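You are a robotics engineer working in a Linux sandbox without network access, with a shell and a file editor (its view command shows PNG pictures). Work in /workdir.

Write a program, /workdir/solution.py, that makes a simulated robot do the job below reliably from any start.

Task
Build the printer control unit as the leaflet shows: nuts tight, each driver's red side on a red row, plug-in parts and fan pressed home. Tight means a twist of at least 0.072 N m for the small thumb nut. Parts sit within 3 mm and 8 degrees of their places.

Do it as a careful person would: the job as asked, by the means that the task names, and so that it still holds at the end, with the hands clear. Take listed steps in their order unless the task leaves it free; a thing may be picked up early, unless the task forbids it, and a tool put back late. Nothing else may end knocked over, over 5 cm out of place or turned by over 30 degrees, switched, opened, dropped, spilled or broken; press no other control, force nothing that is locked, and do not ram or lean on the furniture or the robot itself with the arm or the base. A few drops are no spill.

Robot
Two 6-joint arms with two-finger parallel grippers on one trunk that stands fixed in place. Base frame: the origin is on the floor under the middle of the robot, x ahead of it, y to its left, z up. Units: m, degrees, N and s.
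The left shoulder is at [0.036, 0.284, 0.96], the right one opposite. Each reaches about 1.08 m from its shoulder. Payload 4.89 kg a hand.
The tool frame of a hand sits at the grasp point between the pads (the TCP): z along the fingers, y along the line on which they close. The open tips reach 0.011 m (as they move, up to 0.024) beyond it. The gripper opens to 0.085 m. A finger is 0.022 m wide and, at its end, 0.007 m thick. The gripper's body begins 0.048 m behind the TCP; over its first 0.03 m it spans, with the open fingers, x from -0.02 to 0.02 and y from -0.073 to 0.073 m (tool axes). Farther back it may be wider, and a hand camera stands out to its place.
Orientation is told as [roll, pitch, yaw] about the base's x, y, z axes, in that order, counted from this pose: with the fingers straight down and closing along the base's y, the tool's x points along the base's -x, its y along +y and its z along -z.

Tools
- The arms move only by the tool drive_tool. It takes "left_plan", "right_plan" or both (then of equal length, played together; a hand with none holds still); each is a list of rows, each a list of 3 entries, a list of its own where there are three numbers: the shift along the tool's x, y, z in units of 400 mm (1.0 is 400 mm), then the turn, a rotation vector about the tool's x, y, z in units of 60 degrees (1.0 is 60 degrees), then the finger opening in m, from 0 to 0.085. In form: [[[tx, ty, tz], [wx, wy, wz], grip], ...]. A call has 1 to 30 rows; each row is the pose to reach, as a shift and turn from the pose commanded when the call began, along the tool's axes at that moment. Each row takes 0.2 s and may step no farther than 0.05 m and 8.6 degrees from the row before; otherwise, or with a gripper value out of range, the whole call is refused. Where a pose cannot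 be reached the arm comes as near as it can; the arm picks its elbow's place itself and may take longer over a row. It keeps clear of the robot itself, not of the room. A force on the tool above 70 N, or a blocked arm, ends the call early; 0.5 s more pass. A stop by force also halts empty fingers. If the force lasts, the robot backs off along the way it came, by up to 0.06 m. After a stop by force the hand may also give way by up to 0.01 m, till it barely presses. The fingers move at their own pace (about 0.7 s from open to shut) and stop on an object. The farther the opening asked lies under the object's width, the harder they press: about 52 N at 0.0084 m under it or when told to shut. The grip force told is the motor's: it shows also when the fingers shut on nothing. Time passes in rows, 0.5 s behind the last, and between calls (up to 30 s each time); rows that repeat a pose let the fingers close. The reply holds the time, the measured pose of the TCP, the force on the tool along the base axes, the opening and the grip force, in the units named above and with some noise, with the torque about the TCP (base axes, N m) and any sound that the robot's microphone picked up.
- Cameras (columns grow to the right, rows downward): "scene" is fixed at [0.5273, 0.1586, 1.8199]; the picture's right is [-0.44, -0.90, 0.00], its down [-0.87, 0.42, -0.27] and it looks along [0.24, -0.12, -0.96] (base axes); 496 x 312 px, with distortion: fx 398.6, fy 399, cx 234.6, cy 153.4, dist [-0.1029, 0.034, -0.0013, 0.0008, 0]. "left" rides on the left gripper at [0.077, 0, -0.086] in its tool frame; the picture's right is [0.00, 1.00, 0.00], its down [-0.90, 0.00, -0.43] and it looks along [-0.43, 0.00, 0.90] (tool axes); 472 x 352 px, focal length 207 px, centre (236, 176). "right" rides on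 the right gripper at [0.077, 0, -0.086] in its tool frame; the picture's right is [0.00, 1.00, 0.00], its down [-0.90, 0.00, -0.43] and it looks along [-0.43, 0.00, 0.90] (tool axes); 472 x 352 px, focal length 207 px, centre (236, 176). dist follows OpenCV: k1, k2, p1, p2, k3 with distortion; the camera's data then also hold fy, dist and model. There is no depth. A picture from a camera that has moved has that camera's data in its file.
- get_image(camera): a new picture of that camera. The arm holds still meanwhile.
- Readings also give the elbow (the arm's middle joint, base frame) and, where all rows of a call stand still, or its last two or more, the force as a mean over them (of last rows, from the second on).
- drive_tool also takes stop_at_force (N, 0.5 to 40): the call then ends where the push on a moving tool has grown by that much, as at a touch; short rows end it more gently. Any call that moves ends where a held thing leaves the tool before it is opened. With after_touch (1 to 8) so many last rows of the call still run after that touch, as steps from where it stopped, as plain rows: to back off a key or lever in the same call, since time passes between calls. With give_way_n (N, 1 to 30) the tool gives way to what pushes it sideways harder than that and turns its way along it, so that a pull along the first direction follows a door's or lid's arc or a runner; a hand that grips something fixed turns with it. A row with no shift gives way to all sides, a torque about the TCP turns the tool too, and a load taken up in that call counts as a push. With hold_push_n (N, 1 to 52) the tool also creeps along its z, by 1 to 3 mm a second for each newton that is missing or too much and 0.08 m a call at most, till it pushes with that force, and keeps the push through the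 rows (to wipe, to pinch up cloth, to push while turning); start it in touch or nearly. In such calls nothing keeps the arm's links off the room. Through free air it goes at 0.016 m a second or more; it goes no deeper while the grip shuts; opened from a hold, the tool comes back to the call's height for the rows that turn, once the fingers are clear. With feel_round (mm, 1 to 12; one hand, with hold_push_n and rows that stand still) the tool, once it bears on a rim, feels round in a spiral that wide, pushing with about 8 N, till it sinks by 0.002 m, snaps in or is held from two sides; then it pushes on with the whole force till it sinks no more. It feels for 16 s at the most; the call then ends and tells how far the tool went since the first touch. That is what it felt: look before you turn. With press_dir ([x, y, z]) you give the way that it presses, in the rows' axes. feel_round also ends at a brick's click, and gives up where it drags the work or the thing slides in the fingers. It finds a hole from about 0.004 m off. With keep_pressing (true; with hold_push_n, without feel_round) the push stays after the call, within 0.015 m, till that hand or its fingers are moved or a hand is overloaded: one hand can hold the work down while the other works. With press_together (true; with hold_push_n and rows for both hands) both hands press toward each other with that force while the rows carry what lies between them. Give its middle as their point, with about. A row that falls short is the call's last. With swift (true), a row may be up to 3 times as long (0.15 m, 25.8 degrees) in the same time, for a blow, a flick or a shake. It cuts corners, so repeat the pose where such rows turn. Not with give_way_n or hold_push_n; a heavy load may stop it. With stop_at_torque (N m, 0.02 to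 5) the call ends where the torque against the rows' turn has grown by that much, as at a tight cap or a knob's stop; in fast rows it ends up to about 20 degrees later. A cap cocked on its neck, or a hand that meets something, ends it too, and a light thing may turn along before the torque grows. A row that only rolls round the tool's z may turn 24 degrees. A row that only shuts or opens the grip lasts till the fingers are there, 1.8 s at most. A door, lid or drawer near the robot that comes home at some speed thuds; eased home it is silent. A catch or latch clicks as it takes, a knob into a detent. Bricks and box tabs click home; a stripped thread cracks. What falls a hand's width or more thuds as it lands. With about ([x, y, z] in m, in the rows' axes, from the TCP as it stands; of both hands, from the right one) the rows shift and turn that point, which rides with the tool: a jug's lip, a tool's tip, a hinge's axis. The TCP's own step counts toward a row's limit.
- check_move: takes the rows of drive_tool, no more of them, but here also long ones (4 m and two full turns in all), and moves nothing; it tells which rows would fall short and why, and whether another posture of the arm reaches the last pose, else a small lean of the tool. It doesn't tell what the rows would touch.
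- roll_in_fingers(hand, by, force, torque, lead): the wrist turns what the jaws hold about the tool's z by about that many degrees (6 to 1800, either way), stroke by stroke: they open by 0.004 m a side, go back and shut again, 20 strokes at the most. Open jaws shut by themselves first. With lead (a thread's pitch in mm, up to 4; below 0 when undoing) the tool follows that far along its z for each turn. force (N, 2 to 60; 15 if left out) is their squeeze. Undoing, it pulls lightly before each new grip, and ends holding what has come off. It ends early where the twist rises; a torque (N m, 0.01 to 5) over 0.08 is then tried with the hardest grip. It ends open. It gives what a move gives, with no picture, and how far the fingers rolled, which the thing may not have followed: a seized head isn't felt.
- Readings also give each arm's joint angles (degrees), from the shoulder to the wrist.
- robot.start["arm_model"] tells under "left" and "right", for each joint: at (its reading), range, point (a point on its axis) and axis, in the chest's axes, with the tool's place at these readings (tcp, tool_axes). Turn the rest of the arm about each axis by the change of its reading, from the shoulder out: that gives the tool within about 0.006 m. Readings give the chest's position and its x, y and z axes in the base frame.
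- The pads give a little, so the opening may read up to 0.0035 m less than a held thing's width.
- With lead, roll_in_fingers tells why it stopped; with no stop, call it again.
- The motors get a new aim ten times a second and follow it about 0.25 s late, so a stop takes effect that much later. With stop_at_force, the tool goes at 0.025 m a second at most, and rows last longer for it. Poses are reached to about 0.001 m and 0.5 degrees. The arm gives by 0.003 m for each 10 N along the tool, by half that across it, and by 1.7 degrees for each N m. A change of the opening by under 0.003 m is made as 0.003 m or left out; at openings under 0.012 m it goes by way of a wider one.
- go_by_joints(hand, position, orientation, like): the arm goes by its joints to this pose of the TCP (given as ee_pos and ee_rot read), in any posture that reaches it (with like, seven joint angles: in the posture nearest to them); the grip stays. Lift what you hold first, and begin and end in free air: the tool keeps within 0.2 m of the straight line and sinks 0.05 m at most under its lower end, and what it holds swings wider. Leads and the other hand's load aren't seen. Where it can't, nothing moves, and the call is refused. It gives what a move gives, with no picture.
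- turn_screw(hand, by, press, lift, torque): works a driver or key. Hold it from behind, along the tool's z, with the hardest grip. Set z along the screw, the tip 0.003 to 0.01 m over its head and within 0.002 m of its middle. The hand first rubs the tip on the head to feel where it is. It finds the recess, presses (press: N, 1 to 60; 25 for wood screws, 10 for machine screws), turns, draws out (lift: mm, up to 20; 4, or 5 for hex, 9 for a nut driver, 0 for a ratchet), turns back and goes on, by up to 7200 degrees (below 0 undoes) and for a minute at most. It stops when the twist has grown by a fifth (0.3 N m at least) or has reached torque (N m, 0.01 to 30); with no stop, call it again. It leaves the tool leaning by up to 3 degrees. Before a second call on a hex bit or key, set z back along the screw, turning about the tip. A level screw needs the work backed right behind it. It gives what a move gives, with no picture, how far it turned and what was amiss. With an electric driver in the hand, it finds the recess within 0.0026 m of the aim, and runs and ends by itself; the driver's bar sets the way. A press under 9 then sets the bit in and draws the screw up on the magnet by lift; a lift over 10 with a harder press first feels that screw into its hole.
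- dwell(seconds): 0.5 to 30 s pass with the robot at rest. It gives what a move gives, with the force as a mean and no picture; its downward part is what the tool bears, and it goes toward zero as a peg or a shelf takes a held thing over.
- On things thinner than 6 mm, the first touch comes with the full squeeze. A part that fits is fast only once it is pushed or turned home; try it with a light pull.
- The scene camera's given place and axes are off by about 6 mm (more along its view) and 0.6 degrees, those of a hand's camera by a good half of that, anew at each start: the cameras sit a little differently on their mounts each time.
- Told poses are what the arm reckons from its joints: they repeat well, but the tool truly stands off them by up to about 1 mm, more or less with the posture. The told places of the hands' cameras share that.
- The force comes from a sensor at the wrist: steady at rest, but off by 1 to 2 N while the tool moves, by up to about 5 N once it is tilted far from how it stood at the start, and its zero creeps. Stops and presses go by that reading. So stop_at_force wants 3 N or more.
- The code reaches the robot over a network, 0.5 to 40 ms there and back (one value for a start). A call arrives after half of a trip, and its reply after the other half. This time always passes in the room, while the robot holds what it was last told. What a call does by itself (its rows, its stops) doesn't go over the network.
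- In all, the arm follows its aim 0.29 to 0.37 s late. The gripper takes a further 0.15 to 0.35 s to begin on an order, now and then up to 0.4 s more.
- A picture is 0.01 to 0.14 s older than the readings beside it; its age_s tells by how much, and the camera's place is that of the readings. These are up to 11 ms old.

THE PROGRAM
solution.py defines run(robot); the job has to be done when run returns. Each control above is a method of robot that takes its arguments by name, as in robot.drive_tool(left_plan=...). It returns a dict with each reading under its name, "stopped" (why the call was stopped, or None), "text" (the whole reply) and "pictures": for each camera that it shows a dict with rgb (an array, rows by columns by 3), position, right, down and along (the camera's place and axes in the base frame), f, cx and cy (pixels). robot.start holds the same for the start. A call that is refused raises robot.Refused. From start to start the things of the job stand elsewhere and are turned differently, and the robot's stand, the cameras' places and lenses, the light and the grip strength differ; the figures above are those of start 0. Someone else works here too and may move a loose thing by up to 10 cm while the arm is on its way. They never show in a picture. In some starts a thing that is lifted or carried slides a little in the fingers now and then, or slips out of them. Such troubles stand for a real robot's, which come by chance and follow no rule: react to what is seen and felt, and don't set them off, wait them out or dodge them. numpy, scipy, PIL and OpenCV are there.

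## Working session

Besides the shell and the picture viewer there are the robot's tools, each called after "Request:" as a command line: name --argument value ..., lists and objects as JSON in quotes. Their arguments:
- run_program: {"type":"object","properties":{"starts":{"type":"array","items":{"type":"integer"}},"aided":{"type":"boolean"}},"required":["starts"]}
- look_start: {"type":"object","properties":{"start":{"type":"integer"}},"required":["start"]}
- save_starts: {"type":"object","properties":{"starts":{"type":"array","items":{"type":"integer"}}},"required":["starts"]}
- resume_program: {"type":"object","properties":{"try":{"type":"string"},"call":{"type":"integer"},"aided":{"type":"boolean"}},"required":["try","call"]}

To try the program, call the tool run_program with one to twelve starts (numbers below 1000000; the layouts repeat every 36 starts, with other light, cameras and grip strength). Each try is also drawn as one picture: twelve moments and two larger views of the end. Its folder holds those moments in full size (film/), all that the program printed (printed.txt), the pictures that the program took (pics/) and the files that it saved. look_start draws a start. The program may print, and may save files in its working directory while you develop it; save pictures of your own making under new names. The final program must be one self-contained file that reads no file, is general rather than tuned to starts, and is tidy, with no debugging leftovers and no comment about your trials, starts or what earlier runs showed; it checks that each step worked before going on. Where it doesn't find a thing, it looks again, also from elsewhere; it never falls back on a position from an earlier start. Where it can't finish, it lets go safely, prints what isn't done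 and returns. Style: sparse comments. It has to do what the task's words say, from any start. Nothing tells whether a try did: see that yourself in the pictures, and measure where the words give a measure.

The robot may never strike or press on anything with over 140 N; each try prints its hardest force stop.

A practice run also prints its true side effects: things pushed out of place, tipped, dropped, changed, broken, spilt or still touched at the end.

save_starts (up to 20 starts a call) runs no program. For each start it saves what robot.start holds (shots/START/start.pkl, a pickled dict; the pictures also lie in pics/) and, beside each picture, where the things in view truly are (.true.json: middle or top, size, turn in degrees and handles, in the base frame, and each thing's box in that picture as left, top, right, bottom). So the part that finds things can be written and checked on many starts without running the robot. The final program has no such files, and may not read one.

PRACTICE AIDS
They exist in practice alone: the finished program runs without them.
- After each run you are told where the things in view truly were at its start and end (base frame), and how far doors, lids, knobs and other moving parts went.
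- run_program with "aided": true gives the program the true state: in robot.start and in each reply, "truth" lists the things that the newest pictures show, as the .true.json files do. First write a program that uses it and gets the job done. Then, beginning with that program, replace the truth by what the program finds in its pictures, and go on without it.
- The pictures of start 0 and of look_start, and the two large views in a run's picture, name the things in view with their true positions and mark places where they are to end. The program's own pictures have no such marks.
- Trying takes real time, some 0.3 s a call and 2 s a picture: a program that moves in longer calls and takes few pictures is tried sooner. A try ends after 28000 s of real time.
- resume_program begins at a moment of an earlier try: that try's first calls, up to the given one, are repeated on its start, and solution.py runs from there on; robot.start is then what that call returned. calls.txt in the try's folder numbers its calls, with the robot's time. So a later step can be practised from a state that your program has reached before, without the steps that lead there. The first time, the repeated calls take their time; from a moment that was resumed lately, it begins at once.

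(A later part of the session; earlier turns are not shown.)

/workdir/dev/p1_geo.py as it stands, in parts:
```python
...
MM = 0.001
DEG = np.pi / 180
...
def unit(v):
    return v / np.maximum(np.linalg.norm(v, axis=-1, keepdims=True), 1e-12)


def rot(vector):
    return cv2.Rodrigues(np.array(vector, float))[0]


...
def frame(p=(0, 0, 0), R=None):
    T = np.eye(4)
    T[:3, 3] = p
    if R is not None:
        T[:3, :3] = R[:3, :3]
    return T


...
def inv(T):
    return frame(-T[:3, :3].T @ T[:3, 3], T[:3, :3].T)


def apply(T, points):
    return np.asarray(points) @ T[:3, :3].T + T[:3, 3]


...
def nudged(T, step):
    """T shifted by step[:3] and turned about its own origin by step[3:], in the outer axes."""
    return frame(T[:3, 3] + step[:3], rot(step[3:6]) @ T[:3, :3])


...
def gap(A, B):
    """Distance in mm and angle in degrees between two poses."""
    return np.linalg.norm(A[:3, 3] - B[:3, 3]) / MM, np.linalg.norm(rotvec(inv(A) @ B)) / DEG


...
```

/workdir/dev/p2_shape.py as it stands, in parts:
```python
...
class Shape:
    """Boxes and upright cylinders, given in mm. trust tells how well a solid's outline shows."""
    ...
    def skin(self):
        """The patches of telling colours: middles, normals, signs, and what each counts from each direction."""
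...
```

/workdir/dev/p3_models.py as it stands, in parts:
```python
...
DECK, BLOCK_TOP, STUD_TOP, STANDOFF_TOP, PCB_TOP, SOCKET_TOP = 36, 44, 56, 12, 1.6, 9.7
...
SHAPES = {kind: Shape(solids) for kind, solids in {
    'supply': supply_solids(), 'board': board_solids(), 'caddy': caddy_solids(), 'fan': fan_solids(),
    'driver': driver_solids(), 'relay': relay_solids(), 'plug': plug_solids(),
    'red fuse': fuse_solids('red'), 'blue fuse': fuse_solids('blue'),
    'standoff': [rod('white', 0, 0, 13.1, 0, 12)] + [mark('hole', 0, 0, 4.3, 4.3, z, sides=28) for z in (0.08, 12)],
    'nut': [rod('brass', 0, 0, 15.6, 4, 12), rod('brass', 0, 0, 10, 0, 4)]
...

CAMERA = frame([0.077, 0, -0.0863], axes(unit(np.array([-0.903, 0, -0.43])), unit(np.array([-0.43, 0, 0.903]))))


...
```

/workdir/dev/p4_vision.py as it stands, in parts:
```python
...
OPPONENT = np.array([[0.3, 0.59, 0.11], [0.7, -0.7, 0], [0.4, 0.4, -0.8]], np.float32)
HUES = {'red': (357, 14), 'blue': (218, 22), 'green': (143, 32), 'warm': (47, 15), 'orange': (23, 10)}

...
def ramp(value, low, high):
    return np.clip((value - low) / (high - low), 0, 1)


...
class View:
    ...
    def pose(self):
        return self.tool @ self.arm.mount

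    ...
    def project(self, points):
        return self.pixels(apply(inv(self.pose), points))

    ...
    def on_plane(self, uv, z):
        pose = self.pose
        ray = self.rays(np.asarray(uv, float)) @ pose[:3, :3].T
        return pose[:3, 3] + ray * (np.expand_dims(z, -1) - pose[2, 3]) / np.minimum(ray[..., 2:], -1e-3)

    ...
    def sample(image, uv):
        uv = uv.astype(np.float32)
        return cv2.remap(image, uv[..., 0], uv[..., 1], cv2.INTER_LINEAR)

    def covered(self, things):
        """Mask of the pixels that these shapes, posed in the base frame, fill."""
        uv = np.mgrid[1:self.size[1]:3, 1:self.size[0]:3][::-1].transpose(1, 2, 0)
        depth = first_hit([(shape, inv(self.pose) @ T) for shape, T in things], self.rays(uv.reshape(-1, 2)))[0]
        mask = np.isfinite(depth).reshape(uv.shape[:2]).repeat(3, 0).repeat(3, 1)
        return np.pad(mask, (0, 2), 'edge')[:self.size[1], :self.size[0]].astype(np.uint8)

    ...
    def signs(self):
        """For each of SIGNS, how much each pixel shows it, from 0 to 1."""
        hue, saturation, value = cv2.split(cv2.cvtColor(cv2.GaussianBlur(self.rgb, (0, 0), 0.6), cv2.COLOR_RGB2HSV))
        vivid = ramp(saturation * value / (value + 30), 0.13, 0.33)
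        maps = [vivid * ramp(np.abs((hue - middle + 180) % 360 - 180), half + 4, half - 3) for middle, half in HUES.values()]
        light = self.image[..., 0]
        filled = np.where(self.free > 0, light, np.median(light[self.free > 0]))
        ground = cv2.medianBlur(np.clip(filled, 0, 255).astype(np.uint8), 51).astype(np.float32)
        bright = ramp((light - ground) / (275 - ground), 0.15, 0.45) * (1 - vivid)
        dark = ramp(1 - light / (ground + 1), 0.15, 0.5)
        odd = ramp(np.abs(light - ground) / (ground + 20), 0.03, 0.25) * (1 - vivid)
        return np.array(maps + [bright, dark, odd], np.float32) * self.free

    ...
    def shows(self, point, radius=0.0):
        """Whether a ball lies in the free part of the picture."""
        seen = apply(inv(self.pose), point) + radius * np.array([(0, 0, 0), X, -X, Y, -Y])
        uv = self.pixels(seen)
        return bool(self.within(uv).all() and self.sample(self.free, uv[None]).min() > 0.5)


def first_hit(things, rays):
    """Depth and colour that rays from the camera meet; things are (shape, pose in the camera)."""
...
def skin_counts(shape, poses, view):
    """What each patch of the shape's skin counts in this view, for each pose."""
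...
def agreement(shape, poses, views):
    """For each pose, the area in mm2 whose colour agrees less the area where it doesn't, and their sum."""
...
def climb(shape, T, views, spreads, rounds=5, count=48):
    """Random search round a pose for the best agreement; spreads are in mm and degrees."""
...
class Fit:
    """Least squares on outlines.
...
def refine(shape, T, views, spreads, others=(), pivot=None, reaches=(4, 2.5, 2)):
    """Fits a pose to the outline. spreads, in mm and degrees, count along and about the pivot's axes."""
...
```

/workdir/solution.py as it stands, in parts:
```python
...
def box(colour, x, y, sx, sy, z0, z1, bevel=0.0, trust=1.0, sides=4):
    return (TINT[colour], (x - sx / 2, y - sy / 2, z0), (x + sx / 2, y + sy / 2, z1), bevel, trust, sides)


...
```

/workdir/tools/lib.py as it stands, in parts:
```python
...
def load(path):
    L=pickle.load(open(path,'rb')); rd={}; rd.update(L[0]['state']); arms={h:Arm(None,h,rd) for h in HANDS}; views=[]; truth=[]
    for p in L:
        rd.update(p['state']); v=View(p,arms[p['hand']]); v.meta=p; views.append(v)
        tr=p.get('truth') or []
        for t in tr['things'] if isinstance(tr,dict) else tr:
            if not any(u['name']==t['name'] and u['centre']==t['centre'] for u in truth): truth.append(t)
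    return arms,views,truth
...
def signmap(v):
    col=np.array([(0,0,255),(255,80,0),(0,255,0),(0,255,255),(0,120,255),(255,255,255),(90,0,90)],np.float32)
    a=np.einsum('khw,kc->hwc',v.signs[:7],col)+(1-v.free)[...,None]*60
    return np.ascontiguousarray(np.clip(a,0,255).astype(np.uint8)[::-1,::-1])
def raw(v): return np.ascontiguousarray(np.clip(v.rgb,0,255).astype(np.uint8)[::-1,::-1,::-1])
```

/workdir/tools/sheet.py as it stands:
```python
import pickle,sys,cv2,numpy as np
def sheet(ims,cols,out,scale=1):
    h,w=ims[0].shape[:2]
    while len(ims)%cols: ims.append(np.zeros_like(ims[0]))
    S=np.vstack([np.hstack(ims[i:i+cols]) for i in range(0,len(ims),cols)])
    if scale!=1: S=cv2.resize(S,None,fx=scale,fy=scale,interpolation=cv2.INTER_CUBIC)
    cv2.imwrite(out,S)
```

View /workdir/v/a.png

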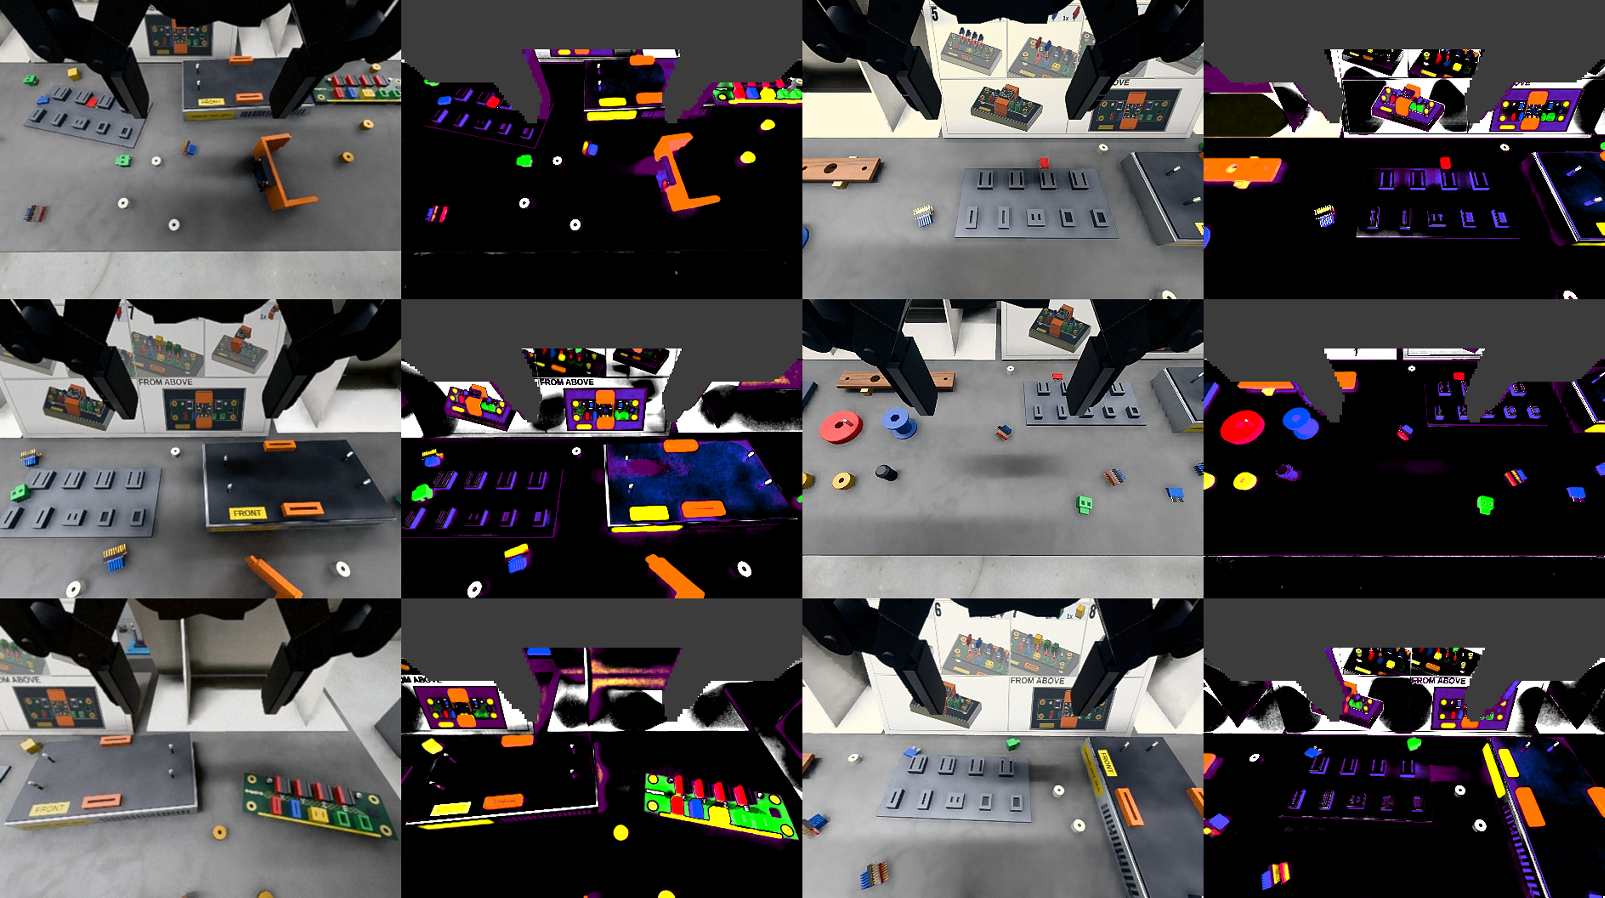

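```bash
cd /workdir && python3 - <<'E'
s=open('/workdir/dev/p4_vision.py').read()
old=s[s.index("        vivid = ramp(saturation"):s.index("        light = self.image[..., 0]")]
new='''        strength = saturation * value / (value + 30)
        vivid, maps = ramp(strength, 0.13, 0.33), []
        for middle, half, least in HUES.values():
            tinted = strength * ramp(np.abs((hue - middle + 180) % 360 - 180), half + 4, half - 3)
            nearby = cv2.dilate(tinted, np.ones((5, 5), np.uint8))
            maps.append(ramp(tinted, least, least + 0.2) * ramp(tinted / (nearby + 1e-3), 0.35, 0.7))
'''
s=s.replace(old,new)
s=s.replace("HUES = {'red': (357, 14), 'blue': (218, 22), 'green': (143, 32), 'warm': (47, 15), 'orange': (23, 10)}",
"HUES = {  # middle and half width in degrees, least saturation\n    'red': (357, 14, 0.13), 'blue': (218, 22, 0.2), 'green': (143, 32, 0.11), 'warm': (47, 15, 0.11), 'orange': (23, 10, 0.13)}")
open('/workdir/dev/p4_vision.py','w').write(s)
s=open('/workdir/dev/p3_models.py').read()
s=s.replace('''
CAMERA = frame(''','''
ANCHORS = {  # the colour by which a thing is first noticed
    'supply': 'warm', 'board': 'blue', 'fan': 'orange', 'driver': 'blue', 'relay': 'warm', 'plug': 'green',
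    'red fuse': 'red', 'blue fuse': 'blue', 'standoff': 'bright', 'nut': 'warm'}
RESTS = {  # the directions in a thing that can point up when it lies still
    'supply': [Z], 'board': [Z], 'fan': [X, Y, Z, -Z], 'relay': [X, Y, -Z], 'plug': [X, -X, Y, -Y, -Z],
    'driver': [unit(side - Z / 4) for side in (X, -X, Y, -Y)] + [unit(side + Z / 6) for side in (X, -X)] + [Z, -Z],
    'red fuse': [unit(X + Z / 20), Z], 'blue fuse': [unit(X + Z / 20), Z], 'standoff': [Z, X], 'nut': [Z, -Z, X]}
ROUND = ('standoff', 'nut')

CAMERA = frame(''')
open('/workdir/dev/p3_models.py','w').write(s)
E
cat > dev/p6_scene.py <<'E'
# ---------------------------------------------------------------- what lies where

class Thing:
    def __init__(self, kind, pose, shape=None):
        self.kind, self.pose, self.shape = kind, pose, shape or SHAPES[kind]
        self.placed, self.failures = False, 0

    @property
    def centre(self):
        return apply(self.pose, self.shape.centre)

    @property
    def solid(self):
        return self.shape, self.pose

    def distance(self, points):
        return self.shape.distance(apply(inv(self.pose), points))


def resting_turns(kind):
    step = 3 if SHAPES[kind].radius > 0.08 else 10
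    turns = []
    for up in RESTS[kind]:
        lying = Rotation.align_vectors([Z], [up])[0].as_matrix()
        yaws = [0] if kind in ROUND and abs(up[2]) == 1 else range(0, 360, step)
        turns += [rot(Z * yaw * DEG) @ lying for yaw in yaws]
    return np.array(turns)


def guesses(kind, turns, view, blob, floor):
    """Poses of a thing on the floor given, one for each turn, that put its anchor colour on the blob."""
    shape = SHAPES[kind]
    poses = np.tile(np.eye(4), (len(turns), 1, 1))
    poses[:, :3, :3] = turns
    poses[:, :3, 3] = view.on_plane(blob.mean(0), floor) - turns @ shape.centre
    poses[:, 2, 3] = floor - (turns[:, 2] @ shape.corners.T).min(1)
    for _ in range(2):
        counts = skin_counts(shape, poses, view) * (shape.skin[2] == SIGNS.index(ANCHORS[kind]))
        middle = counts @ shape.skin[0] / np.maximum(counts.sum(1, keepdims=True), 1e-6)
        middle = np.einsum('nij,nj->ni', turns, middle) + poses[:, :3, 3]
        poses[:, :3, 3] += view.on_plane(np.tile(blob.mean(0), (len(turns), 1)), middle[:, 2]) - middle
    return poses


def best_of(shape, poses, views, count):
    """The poses that agree best, leaving out near copies of a better one."""
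    chosen = []
    for T in poses[np.argsort(-agreement(shape, poses, views)[0])[:25 * count]]:
        if len(chosen) < count and all(gap(T, other)[0] > 15 or gap(T, other)[1] > 25 for other in chosen):
            chosen.append(T)
    return chosen


def nearest_views(views, point, count):
    seeing = [view for view in views if view.shows(point, 8 * MM)]
    return sorted(seeing, key=lambda view: np.linalg.norm(view.pose[:3, 3] - point))[:count]


class Scene:
    """The table, the line where the leaflets stand, and the things in front of them."""

    def __init__(self):
        self.things, self.table, self.back = [], None, None

    def all(self, *kinds):
        return [thing for thing in self.things if thing.kind in kinds]

    def one(self, kind):
        return next(iter(self.all(kind)), None)

    def others(self, thing):
        return [other.solid for other in self.things if other is not thing]

    def find_large(self, kind, views, floors):
        shape, turns, found = SHAPES[kind], resting_turns(kind), []
        for view in views:
            for blob in sorted(view.blobs(ANCHORS[kind]), key=len)[-8:]:
                where = view.on_plane(blob.mean(0), np.mean(floors))
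                if len(blob) > 30 and where[0] < (self.back or 1.2) and abs(where[1]) < 0.7:
                    poses = np.concatenate([guesses(kind, turns, view, blob, floor) for floor in floors])
                    found += best_of(shape, poses, [view], len(floors))
        if not found:
            return None
        lift = 1 if len(floors) == 1 else 6
        results = [climb(shape, T, nearest_views(views, apply(T, shape.centre), 5), (4, 4, lift, 0, 0, 2))
                   for T in best_of(shape, np.array(found), views, 5)]
        T, _, share = max(results, key=lambda result: result[1])
        if share < 0.25:
            return None
        self.things = [thing for thing in self.things if thing.kind != kind] + [Thing(kind, T)]
        return self.things[-1]

    def plan_view(self, views, image, height, scale):
        """The mean of image(view) over the views, laid flat at a height; also the x and y of rows and columns."""
        xs, ys = np.arange(0.55, 1.25, scale), np.arange(-0.6, 0.7, scale)
        points = np.stack([*np.meshgrid(xs, ys, indexing='ij'), np.full((len(xs), len(ys)), height)], -1)
        total, weight = np.zeros((2, len(xs), len(ys)), np.float32)
        for view in views:
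            uv = view.project(points)
            free = cv2.erode(view.free * (1 - view.covered(self.others(None))), np.ones((7, 7), np.uint8))
            say = view.sample(free, uv) / np.linalg.norm(points - view.pose[:3, 3], axis=-1) ** 4
            total, weight = total + say * view.sample(image(view), uv), weight + say
        return (total / np.maximum(weight, 1e-6)).astype(np.float32), xs, ys

    def find_back(self, views):
        """The white feet of the leaflets make one long bright step across the table."""
        def steps(view):
            return np.clip(-cv2.Sobel(np.log(view.image[..., 0] + 20), -1, 0, 1, ksize=5) / -40, -1, 1)

        plan, xs, _ = self.plan_view(views, steps, self.table, 2 * MM)
        behind = xs > apply(self.one('supply').pose, SHAPES['supply'].corners)[:, 0].max() - 0.01
        self.back = xs[(plan.mean(1) * behind).argmax()]

    def find_caddy(self, views):
        """The caddy is as grey as the table, but its slots and the sides of its blocks are dark."""
        def grooves(view):
            light = np.log(cv2.GaussianBlur(view.image[..., 0], (0, 0), 0.7) + 20)
            grey = 1 - cv2.dilate(view.signs[:6].max(0), np.ones((9, 9), np.uint8))
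            return np.minimum(cv2.morphologyEx(light, cv2.MORPH_BLACKHAT, np.ones((9, 9), np.uint8)), 0.6) * grey

        shape, scale, half = SHAPES['caddy'], 2.5 * MM, 42
        plan, xs, ys = self.plan_view(views, grooves, self.table + 10 * MM, scale)
        plan[xs > self.back - 0.01] = 0
        grid = np.stack([*np.mgrid[-half:half + 1, -half:half + 1] * scale, np.full((2 * half + 1,) * 2, 10 * MM)], -1)
        blocks = (shape.distance(grid) < 0).astype(np.float32)
        plate = (shape.distance(grid - Z * 8 * MM) < 0).astype(np.float32)
        pattern, found = blocks - plate * blocks.sum() / plate.sum(), []
        for yaw in range(0, 360, 3):
            turned = cv2.warpAffine(pattern, cv2.getRotationMatrix2D((half, half), yaw, 1), pattern.shape)
            _, score, _, (column, row) = cv2.minMaxLoc(cv2.filter2D(plan, -1, turned, borderType=cv2.BORDER_CONSTANT))
            found.append((score, frame([xs[row], ys[column], self.table], rot(Z * yaw * DEG))))
        fits = [refine(shape, T, nearest_views(views, T[:3, 3], 3), (4, 4, 0.5, 0.1, 0.1, 3), self.others(None), reaches=(5, 4, 3, 2))
                for _, T in sorted(found, key=lambda entry: -entry[0])[:6]]
        best = max(fits, key=lambda fit: fit.support)
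        if best.quality > 0.25:
            self.things.append(Thing('caddy', best.pose))

    def floors(self, point):
        """The heights of the surfaces that a small thing near this point may lie on."""
        floors = [self.table]
        for kind, levels in (('caddy', (5, 12)), ('supply', (DECK,)), ('board', (PCB_TOP, SOCKET_TOP))):
            for thing in self.all(kind):
                if (np.abs(apply(inv(thing.pose), point)[:2]) < thing.shape.half[0, :2] + 0.03).all():
                    floors += [thing.pose[2, 3] + level * MM for level in levels]
        return floors

    def hidden(self, view, point, thing=None):
        to = apply(inv(view.pose), point)
        depth = first_hit([(shape, inv(view.pose) @ T) for shape, T in self.others(thing)], unit(to)[None])[0]
        return depth[0] < np.linalg.norm(to) - 10 * MM

    def witnesses(self, views, point, thing=None, count=3):
        return nearest_views([view for view in views if not self.hidden(view, point, thing)], point, count)

    def identify(self, sign, view, blob, views):
        """The thing that best explains a blob, or an unknown obstacle, or None."""
        results = []
        for floor in self.floors(view.on_plane(blob.mean(0), self.table)):
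            point = view.on_plane(blob.mean(0), floor + 8 * MM)
            seeing = [view] + [other for other in self.witnesses(views, point) if other is not view][:2]
            for kind in [kind for kind in ANCHORS if ANCHORS[kind] == sign and kind not in ('supply', 'board')]:
                for T in best_of(SHAPES[kind], guesses(kind, resting_turns(kind), view, blob, floor), seeing, 2):
                    T, score, share = climb(SHAPES[kind], T, seeing, (1.5, 1.5, 0.5, 0, 0, 5), 3, 24)
                    results.append((score / len(seeing), share, Thing(kind, T)))
        _, share, thing = max(results, key=lambda result: result[0])
        pixels = view.rays(blob[::1 + len(blob) // 400].astype(float)) @ view.pose[:3, :3].T
        along = pixels * np.linalg.norm(thing.centre - view.pose[:3, 3])
        near = thing.distance(view.pose[:3, 3] + along[:, None] * np.linspace(0.85, 1.15, 25)[:, None]).min(1)
        thing.debug = (round(float(share), 2), round(float((near < 1.2 * MM).mean()), 2), len(blob))
        if share > 0.15 and (near < 1.2 * MM).mean() > 0.75:
            return thing
        spread = view.on_plane(blob, self.table + 10 * MM)
        (x, y), sides, yaw = cv2.minAreaRect((spread[:, :2] / MM).astype(np.float32))
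        if sign != 'bright' and min(sides) > 14:
            shape = Shape([box('table', 0, 0, *sides, 0, 28, trust=0)])
            t = Thing('other', frame([x * MM, y * MM, self.table], rot(Z * yaw * DEG)), shape)
            t.debug = thing.debug
            return t
        return None

    def take_in(self, views):
        """Adds what these views show that is not known yet."""
        blobs = [(sign, view, blob) for view in views for sign in SIGNS[:6] for blob in view.blobs(sign)]
        blobs = [(sign, view, blob, view.on_plane(blob.mean(0), self.table + 6 * MM)) for sign, view, blob in blobs]
        order = ('orange', 'blue', 'green', 'red', 'warm', 'bright')
        blobs.sort(key=lambda b: (order.index(b[0]), not b[1].shows(b[3], 12 * MM), np.linalg.norm(b[1].pose[:3, 3] - b[3])))
        for sign, view, blob, where in blobs:
            distance = np.linalg.norm(view.pose[:3, 3] - where)
            area = len(blob) * (distance / view.f / MM) ** 2
            if where[0] > self.back - 4 * MM or distance > 0.45 or area < 45 or not view.shows(where):
                continue
            if not self.explains(view, sign, blob):
                thing = self.identify(sign, view, blob, views)
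                if thing:
                    self.things.append(thing)

    def explains(self, view, sign, blob):
        """Whether a blob belongs to a known thing."""
        rays = view.rays(blob[::1 + len(blob) // 12].astype(float)) @ view.pose[:3, :3].T
        eye = view.pose[:3, 3]
        depths = (self.table + np.arange(0, 0.1, 0.003)[:, None] - eye[2]) / np.minimum(rays[:, 2], -0.05)
        points = eye + rays * depths[..., None]
        for thing in self.things:
            if np.linalg.norm(points - thing.centre, axis=-1).min() > thing.shape.radius + 4 * MM:
                continue
            near = thing.distance(points).min(0) < 3 * MM
            if near.mean() > 0.5 and (thing.kind != 'caddy' or sign == 'bright' and len(blob) < 0):
                return True
        return False


def calibrate(views, things):
    """Finds how each camera sits on its hand, from its own fingers and from large things seen in several views."""
    arms = list({view.arm.hand: view.arm for view in views}.values())
    spreads = [3 * MM] * 3 + [0.4 * DEG] * 3
    for arm in arms:
        own = [view for view in views if view.arm is arm][:4]
        fit = Fit([(view, view.gripper, lambda x: inv(nudged(arm.mount, x)), []) for view in own], np.array(spreads), (9, 6, 4, 3, 2))
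        arm.mount = nudged(arm.mount, fit.x)
        arm.quality = fit.quality


E
cat > /tmp/t6.py <<'E'
exec(open('/workdir/tools/lib.py').read())
NAMES={'power supply':'supply','printer mainboard':'board','nylon standoff':'standoff','small thumb nut':'nut','stepper driver':'driver','red fuse':'red fuse','blue fuse':'blue fuse','yellow relay':'relay','green terminal plug':'plug','orange fan bridge':'fan','grey parts caddy':'caddy'}
for s in map(int,sys.argv[1:]):
    arms,views,truth=load(glob.glob(f'/workdir/runs/00[89]_start{s}/log.pkl')[0]); t=[time.time()]
    calibrate(views,[]); t.append(time.time())
    sc=Scene(); sup=sc.find_large('supply',views,np.arange(0.69,0.78,0.02)); t.append(time.time())
    f=refine(sup.shape,sup.pose,nearest_views(views,sup.centre,5),(3,3,5,0.05,0.05,1)); sup.pose=f.pose; sc.table=f.pose[2,3]
    sc.find_back(views); t.append(time.time())
    b=sc.find_large('board',views,[sc.table+0.012]); t.append(time.time())
    sc.find_caddy(views); t.append(time.time())
    sc.take_in(views); t.append(time.time())
    print(s,'t',np.diff(t).round(1),'table %.4f back %.3f'%(sc.table,sc.back),'q %.2f'%f.quality,[(((a.mount-CAMERA)[:3,3]*1000).round(1),round(a.quality,2)) for a in arms.values()])
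    print('  ',{k:len(sc.all(k)) for k in list(SHAPES)+['other'] if len(sc.all(k))!={'nut':4,'standoff':4,'driver':4,'plug':2}.get(k,1)})
    for u in truth:
        k=NAMES.get(u['name'])
        if not k: continue
        d=[np.linalg.norm(th.centre-u['centre'])*1000 for th in sc.all(k)]
        if not d or min(d)>4: print('   miss',k,u['centre'],np.round(min(d+[999])))
    for th in sc.things:
        if th.kind!='other' and not any(NAMES.get(u['name'])==th.kind and np.linalg.norm(th.centre-u['centre'])<0.004 for u in truth): print('   extra',th.kind,th.centre.round(3),getattr(th,'debug',''))
    print('   other',[(th.centre[:2].round(2).tolist(),th.debug) for th in sc.all('other') if th.centre[1]<0.4])
E
python3 /tmp/t6.py 0 2 9
```

```text
0 t [0.  0.8 0.3 0.4 1.  2.8] table 0.7296 back 0.976 q 0.69 [(array([ 1.5, -1.4, -1.6]), np.float64(0.78)), (array([1.4, 2.5, 2.6]), np.float64(0.77))]
   {'driver': 3, 'relay': 3, 'blue fuse': 0, 'other': 12}
   miss driver [0.946, 0.193, 0.737] 180.0
   miss blue fuse [0.781, 0.23, 0.732] 999
   extra caddy [0.864 0.249 0.737] 
   extra fan [0.683 0.001 0.751] (0.28, 0.79, 2103)
   extra plug [0.811 0.458 0.735] (0.72, 1.0, 372)
   extra relay [0.719 0.614 0.736] (0.44, 0.98, 324)
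   extra relay [0.723 0.674 0.736] (0.4, 0.97, 339)
   other [([0.78, 0.23], (-0.02, 0.99, 134)), ([0.73, -0.76], (0.87, 0.23, 1423)), ([0.7, -0.44], (0.06, 0.29, 1221)), ([0.89, -0.74], (0.06, 0.14, 3919)), ([0.93, -0.44], (-0.04, 0.07, 1144)), ([0.78, -0.76], (0.41, 0.05, 5801)), ([0.77, -0.45], (-0.32, 0.31, 1336)), ([0.89, -0.57], (-0.32, 0.6, 356)), ([0.79, -0.58], (-0.27, 0.16, 1358))]
2 t [0.1 0.8 0.3 0.3 0.9 2.3] table 0.7302 back 0.978 q 0.74 [(array([-1.9, -0.3,  1.5]), np.float64(0.78)), (array([ 0.9, -2.4, -4. ]), np.float64(0.78))]
   {'caddy': 0, 'driver': 3, 'relay': 3, 'blue fuse': 0, 'other': 23}
   miss driver [0.841, 0.391, 0.737] 98.0
   miss blue fuse [0.668, 0.195, 0.732] 999
   extra fan [ 0.724 -0.109  0.751] (0.73, 0.94, 1946)
   extra plug [0.728 0.27  0.737] (0.68, 1.0, 252)
   extra plug [ 0.952 -0.044  0.736] (0.49, 1.0, 159)
   extra relay [0.72  0.616 0.737] (0.68, 0.97, 343)
   extra relay [0.719 0.676 0.737] (0.61, 0.98, 360)
   other [([0.89, 0.18], (-0.54, 0.25, 52)), ([0.89, 0.22], (-0.47, 0.68, 85)), ([0.89, 0.32], (-0.43, 0.56, 107)), ([0.89, 0.26], (-0.45, 0.63, 107)), ([0.83, 0.39], (0.06, 1.0, 80)), ([0.89, 0.31], (-0.4, 0.62, 112)), ([0.84, 0.29], (-0.57, 0.7, 60)), ([0.73, -0.77], (0.88, 0.19, 1649)), ([0.84, 0.25], (-0.57, 0.67, 69)), ([0.84, 0.32], (-0.66, 0.64, 70)), ([0.83, 0.22], (-0.63, 0.52, 73)), ([0.83, 0.18], (-0.59, 0.51, 70)), ([0.77, -0.45], (-0.32, 0.28, 1394)), ([0.7, -0.44], (0.05, 0.27, 1312)), ([0.91, -0.45], (-0.1, 0.23, 952)), ([0.89, -0.75], (0.13, 0.13, 4404)), ([0.79, -0.77], (0.32, 0.04, 6164)), ([0.79, -0.59], (-0.27, 0.12, 1698)), ([0.89, -0.58], (-0.3, 0.56, 378))]
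9 t [0.  0.7 0.2 0.2 0.8 2.6] table 0.7210 back 0.982 q 0.43 [(array([-1.6, -0.8,  5.5]), np.float64(0.16)), (array([ 0.7, -0.9,  5.7]), np.float64(0.74))]
   {'board': 0, 'driver': 3, 'relay': 3, 'red fuse': 2, 'standoff': 5, 'other': 19}
   miss supply [0.889, 0.02, 0.758] 12.0
   miss board [0.89, -0.2, 0.747] 999
   miss standoff [0.661, 0.129, 0.736] 11.0
   miss standoff [0.75, 0.162, 0.736] 5.0
   miss standoff [0.689, 0.2, 0.736] 11.0
   miss standoff [0.787, 0.428, 0.736] 11.0
   miss nut [0.669, -0.191, 0.736] 107.0
   miss nut [0.951, -0.258, 0.736] 8.0
   miss nut [0.815, -0.185, 0.736] 7.0
   miss nut [0.756, -0.13, 0.736] 6.0
   miss driver [0.941, 0.251, 0.737] 11.0
   miss driver [0.858, 0.478, 0.737] 249.0
   miss driver [0.675, 0.317, 0.737] 231.0
   miss driver [0.772, 0.114, 0.737] 11.0
   miss red fuse [0.863, 0.285, 0.737] 9.0
   miss blue fuse [0.872, 0.379, 0.737] 9.0
   miss relay [0.938, 0.344, 0.737] 14.0
   extra supply [0.893 0.014 0.749] 
   extra caddy [0.847 0.285 0.729] 
   extra fan [ 0.732 -0.012  0.743] (0.54, 0.95, 2444)
   extra driver [0.776 0.109 0.728] (0.33, 1.0, 271)
   extra blue fuse [0.875 0.374 0.73 ] (0.75, 1.0, 187)
   extra driver [ 0.882 -0.177  0.732] (0.3, 0.89, 270)
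   extra driver [0.946 0.245 0.729] (0.35, 1.0, 96)
   extra plug [0.754 0.209 0.729] (0.76, 0.97, 218)
   extra plug [0.923 0.419 0.728] (0.71, 0.99, 210)
   extra red fuse [0.868 0.287 0.731] (0.67, 0.96, 203)
   extra red fuse [ 0.921 -0.161  0.721] (0.34, 0.85, 117)
   extra nut [0.868 0.477 0.729] (0.33, 0.85, 117)
   extra nut [ 0.816 -0.188  0.729] (0.57, 0.95, 273)
   extra nut [ 0.757 -0.131  0.73 ] (0.59, 0.96, 136)
   extra relay [0.942 0.334 0.729] (0.73, 0.97, 223)
   extra nut [ 0.956 -0.258  0.73 ] (0.41, 0.96, 104)
   extra relay [0.729 0.659 0.727] (0.74, 0.99, 345)
   extra relay [0.724 0.723 0.727] (0.69, 0.99, 360)
   extra standoff [0.791 0.423 0.727] (0.63, 1.0, 178)
   extra standoff [0.664 0.124 0.727] (0.22, 1.0, 122)
   extra standoff [0.692 0.195 0.727] (0.73, 1.0, 103)
   extra standoff [0.753 0.156 0.727] (0.24, 1.0, 87)
   extra standoff [0.748 0.16  0.74 ] (0.24, 1.0, 89)
   other [([0.77, -0.03], (-0.43, 0.68, 1306)), ([0.88, -0.16], (0.19, 0.75, 265)), ([0.73, -0.76], (0.87, 0.15, 2056)), ([0.83, -0.73], (0.0, 0.67, 331)), ([0.89, -0.24], (0.54, 0.15, 1810)), ([0.89, -0.13], (0.25, 0.23, 874)), ([0.7, -0.41], (0.11, 0.19, 2240)), ([0.67, -0.19], (0.28, 0.68, 112)), ([0.87, -0.18], (-0.29, 0.13, 196)), ([0.89, -0.74], (0.06, 0.12, 5120)), ([0.79, -0.76], (-0.0, 0.03, 6966)), ([0.95, -0.42], (-0.17, 0.06, 1601)), ([0.79, -0.58], (-0.27, 0.1, 2112)), ([0.77, -0.42], (-0.3, 0.12, 2390)), ([0.9, -0.57], (-0.24, 0.35, 724))]
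```

```bash
cd /workdir && cat > /tmp/t7.py <<'E'
exec(open('/workdir/tools/lib.py').read())
rows=[]
for s,c in [(0,[0.781,0.23,0.732]),(0,[0.946, 0.193, 0.737]),(2,[0.668, 0.195, 0.732]),(2,[0.841, 0.391, 0.737]),(9,[0.675, 0.317, 0.737]),(9,[0.858, 0.478, 0.737])]:
    arms,views,truth=load(glob.glob(f'/workdir/runs/00[89]_start{s}/log.pkl')[0]); c=np.array(c)
    vs=nearest_views(views,c,4); ims=[]
    for v in vs:
        u=(v.size-1-v.project(c)).round().astype(int)
        for im in (raw(v),signmap(v)):
            ims.append(cv2.resize(np.pad(im,((30,30),(30,30),(0,0)))[u[1]+10:u[1]+50,u[0]+10:u[0]+50],None,fx=4,fy=4,interpolation=cv2.INTER_CUBIC))
    while len(ims)<8: ims.append(ims[0]*0)
    rows+=ims
sheet(rows,8,'/workdir/v/a.png')
E
python3 /tmp/t7.py
```

```text
(no output)
```

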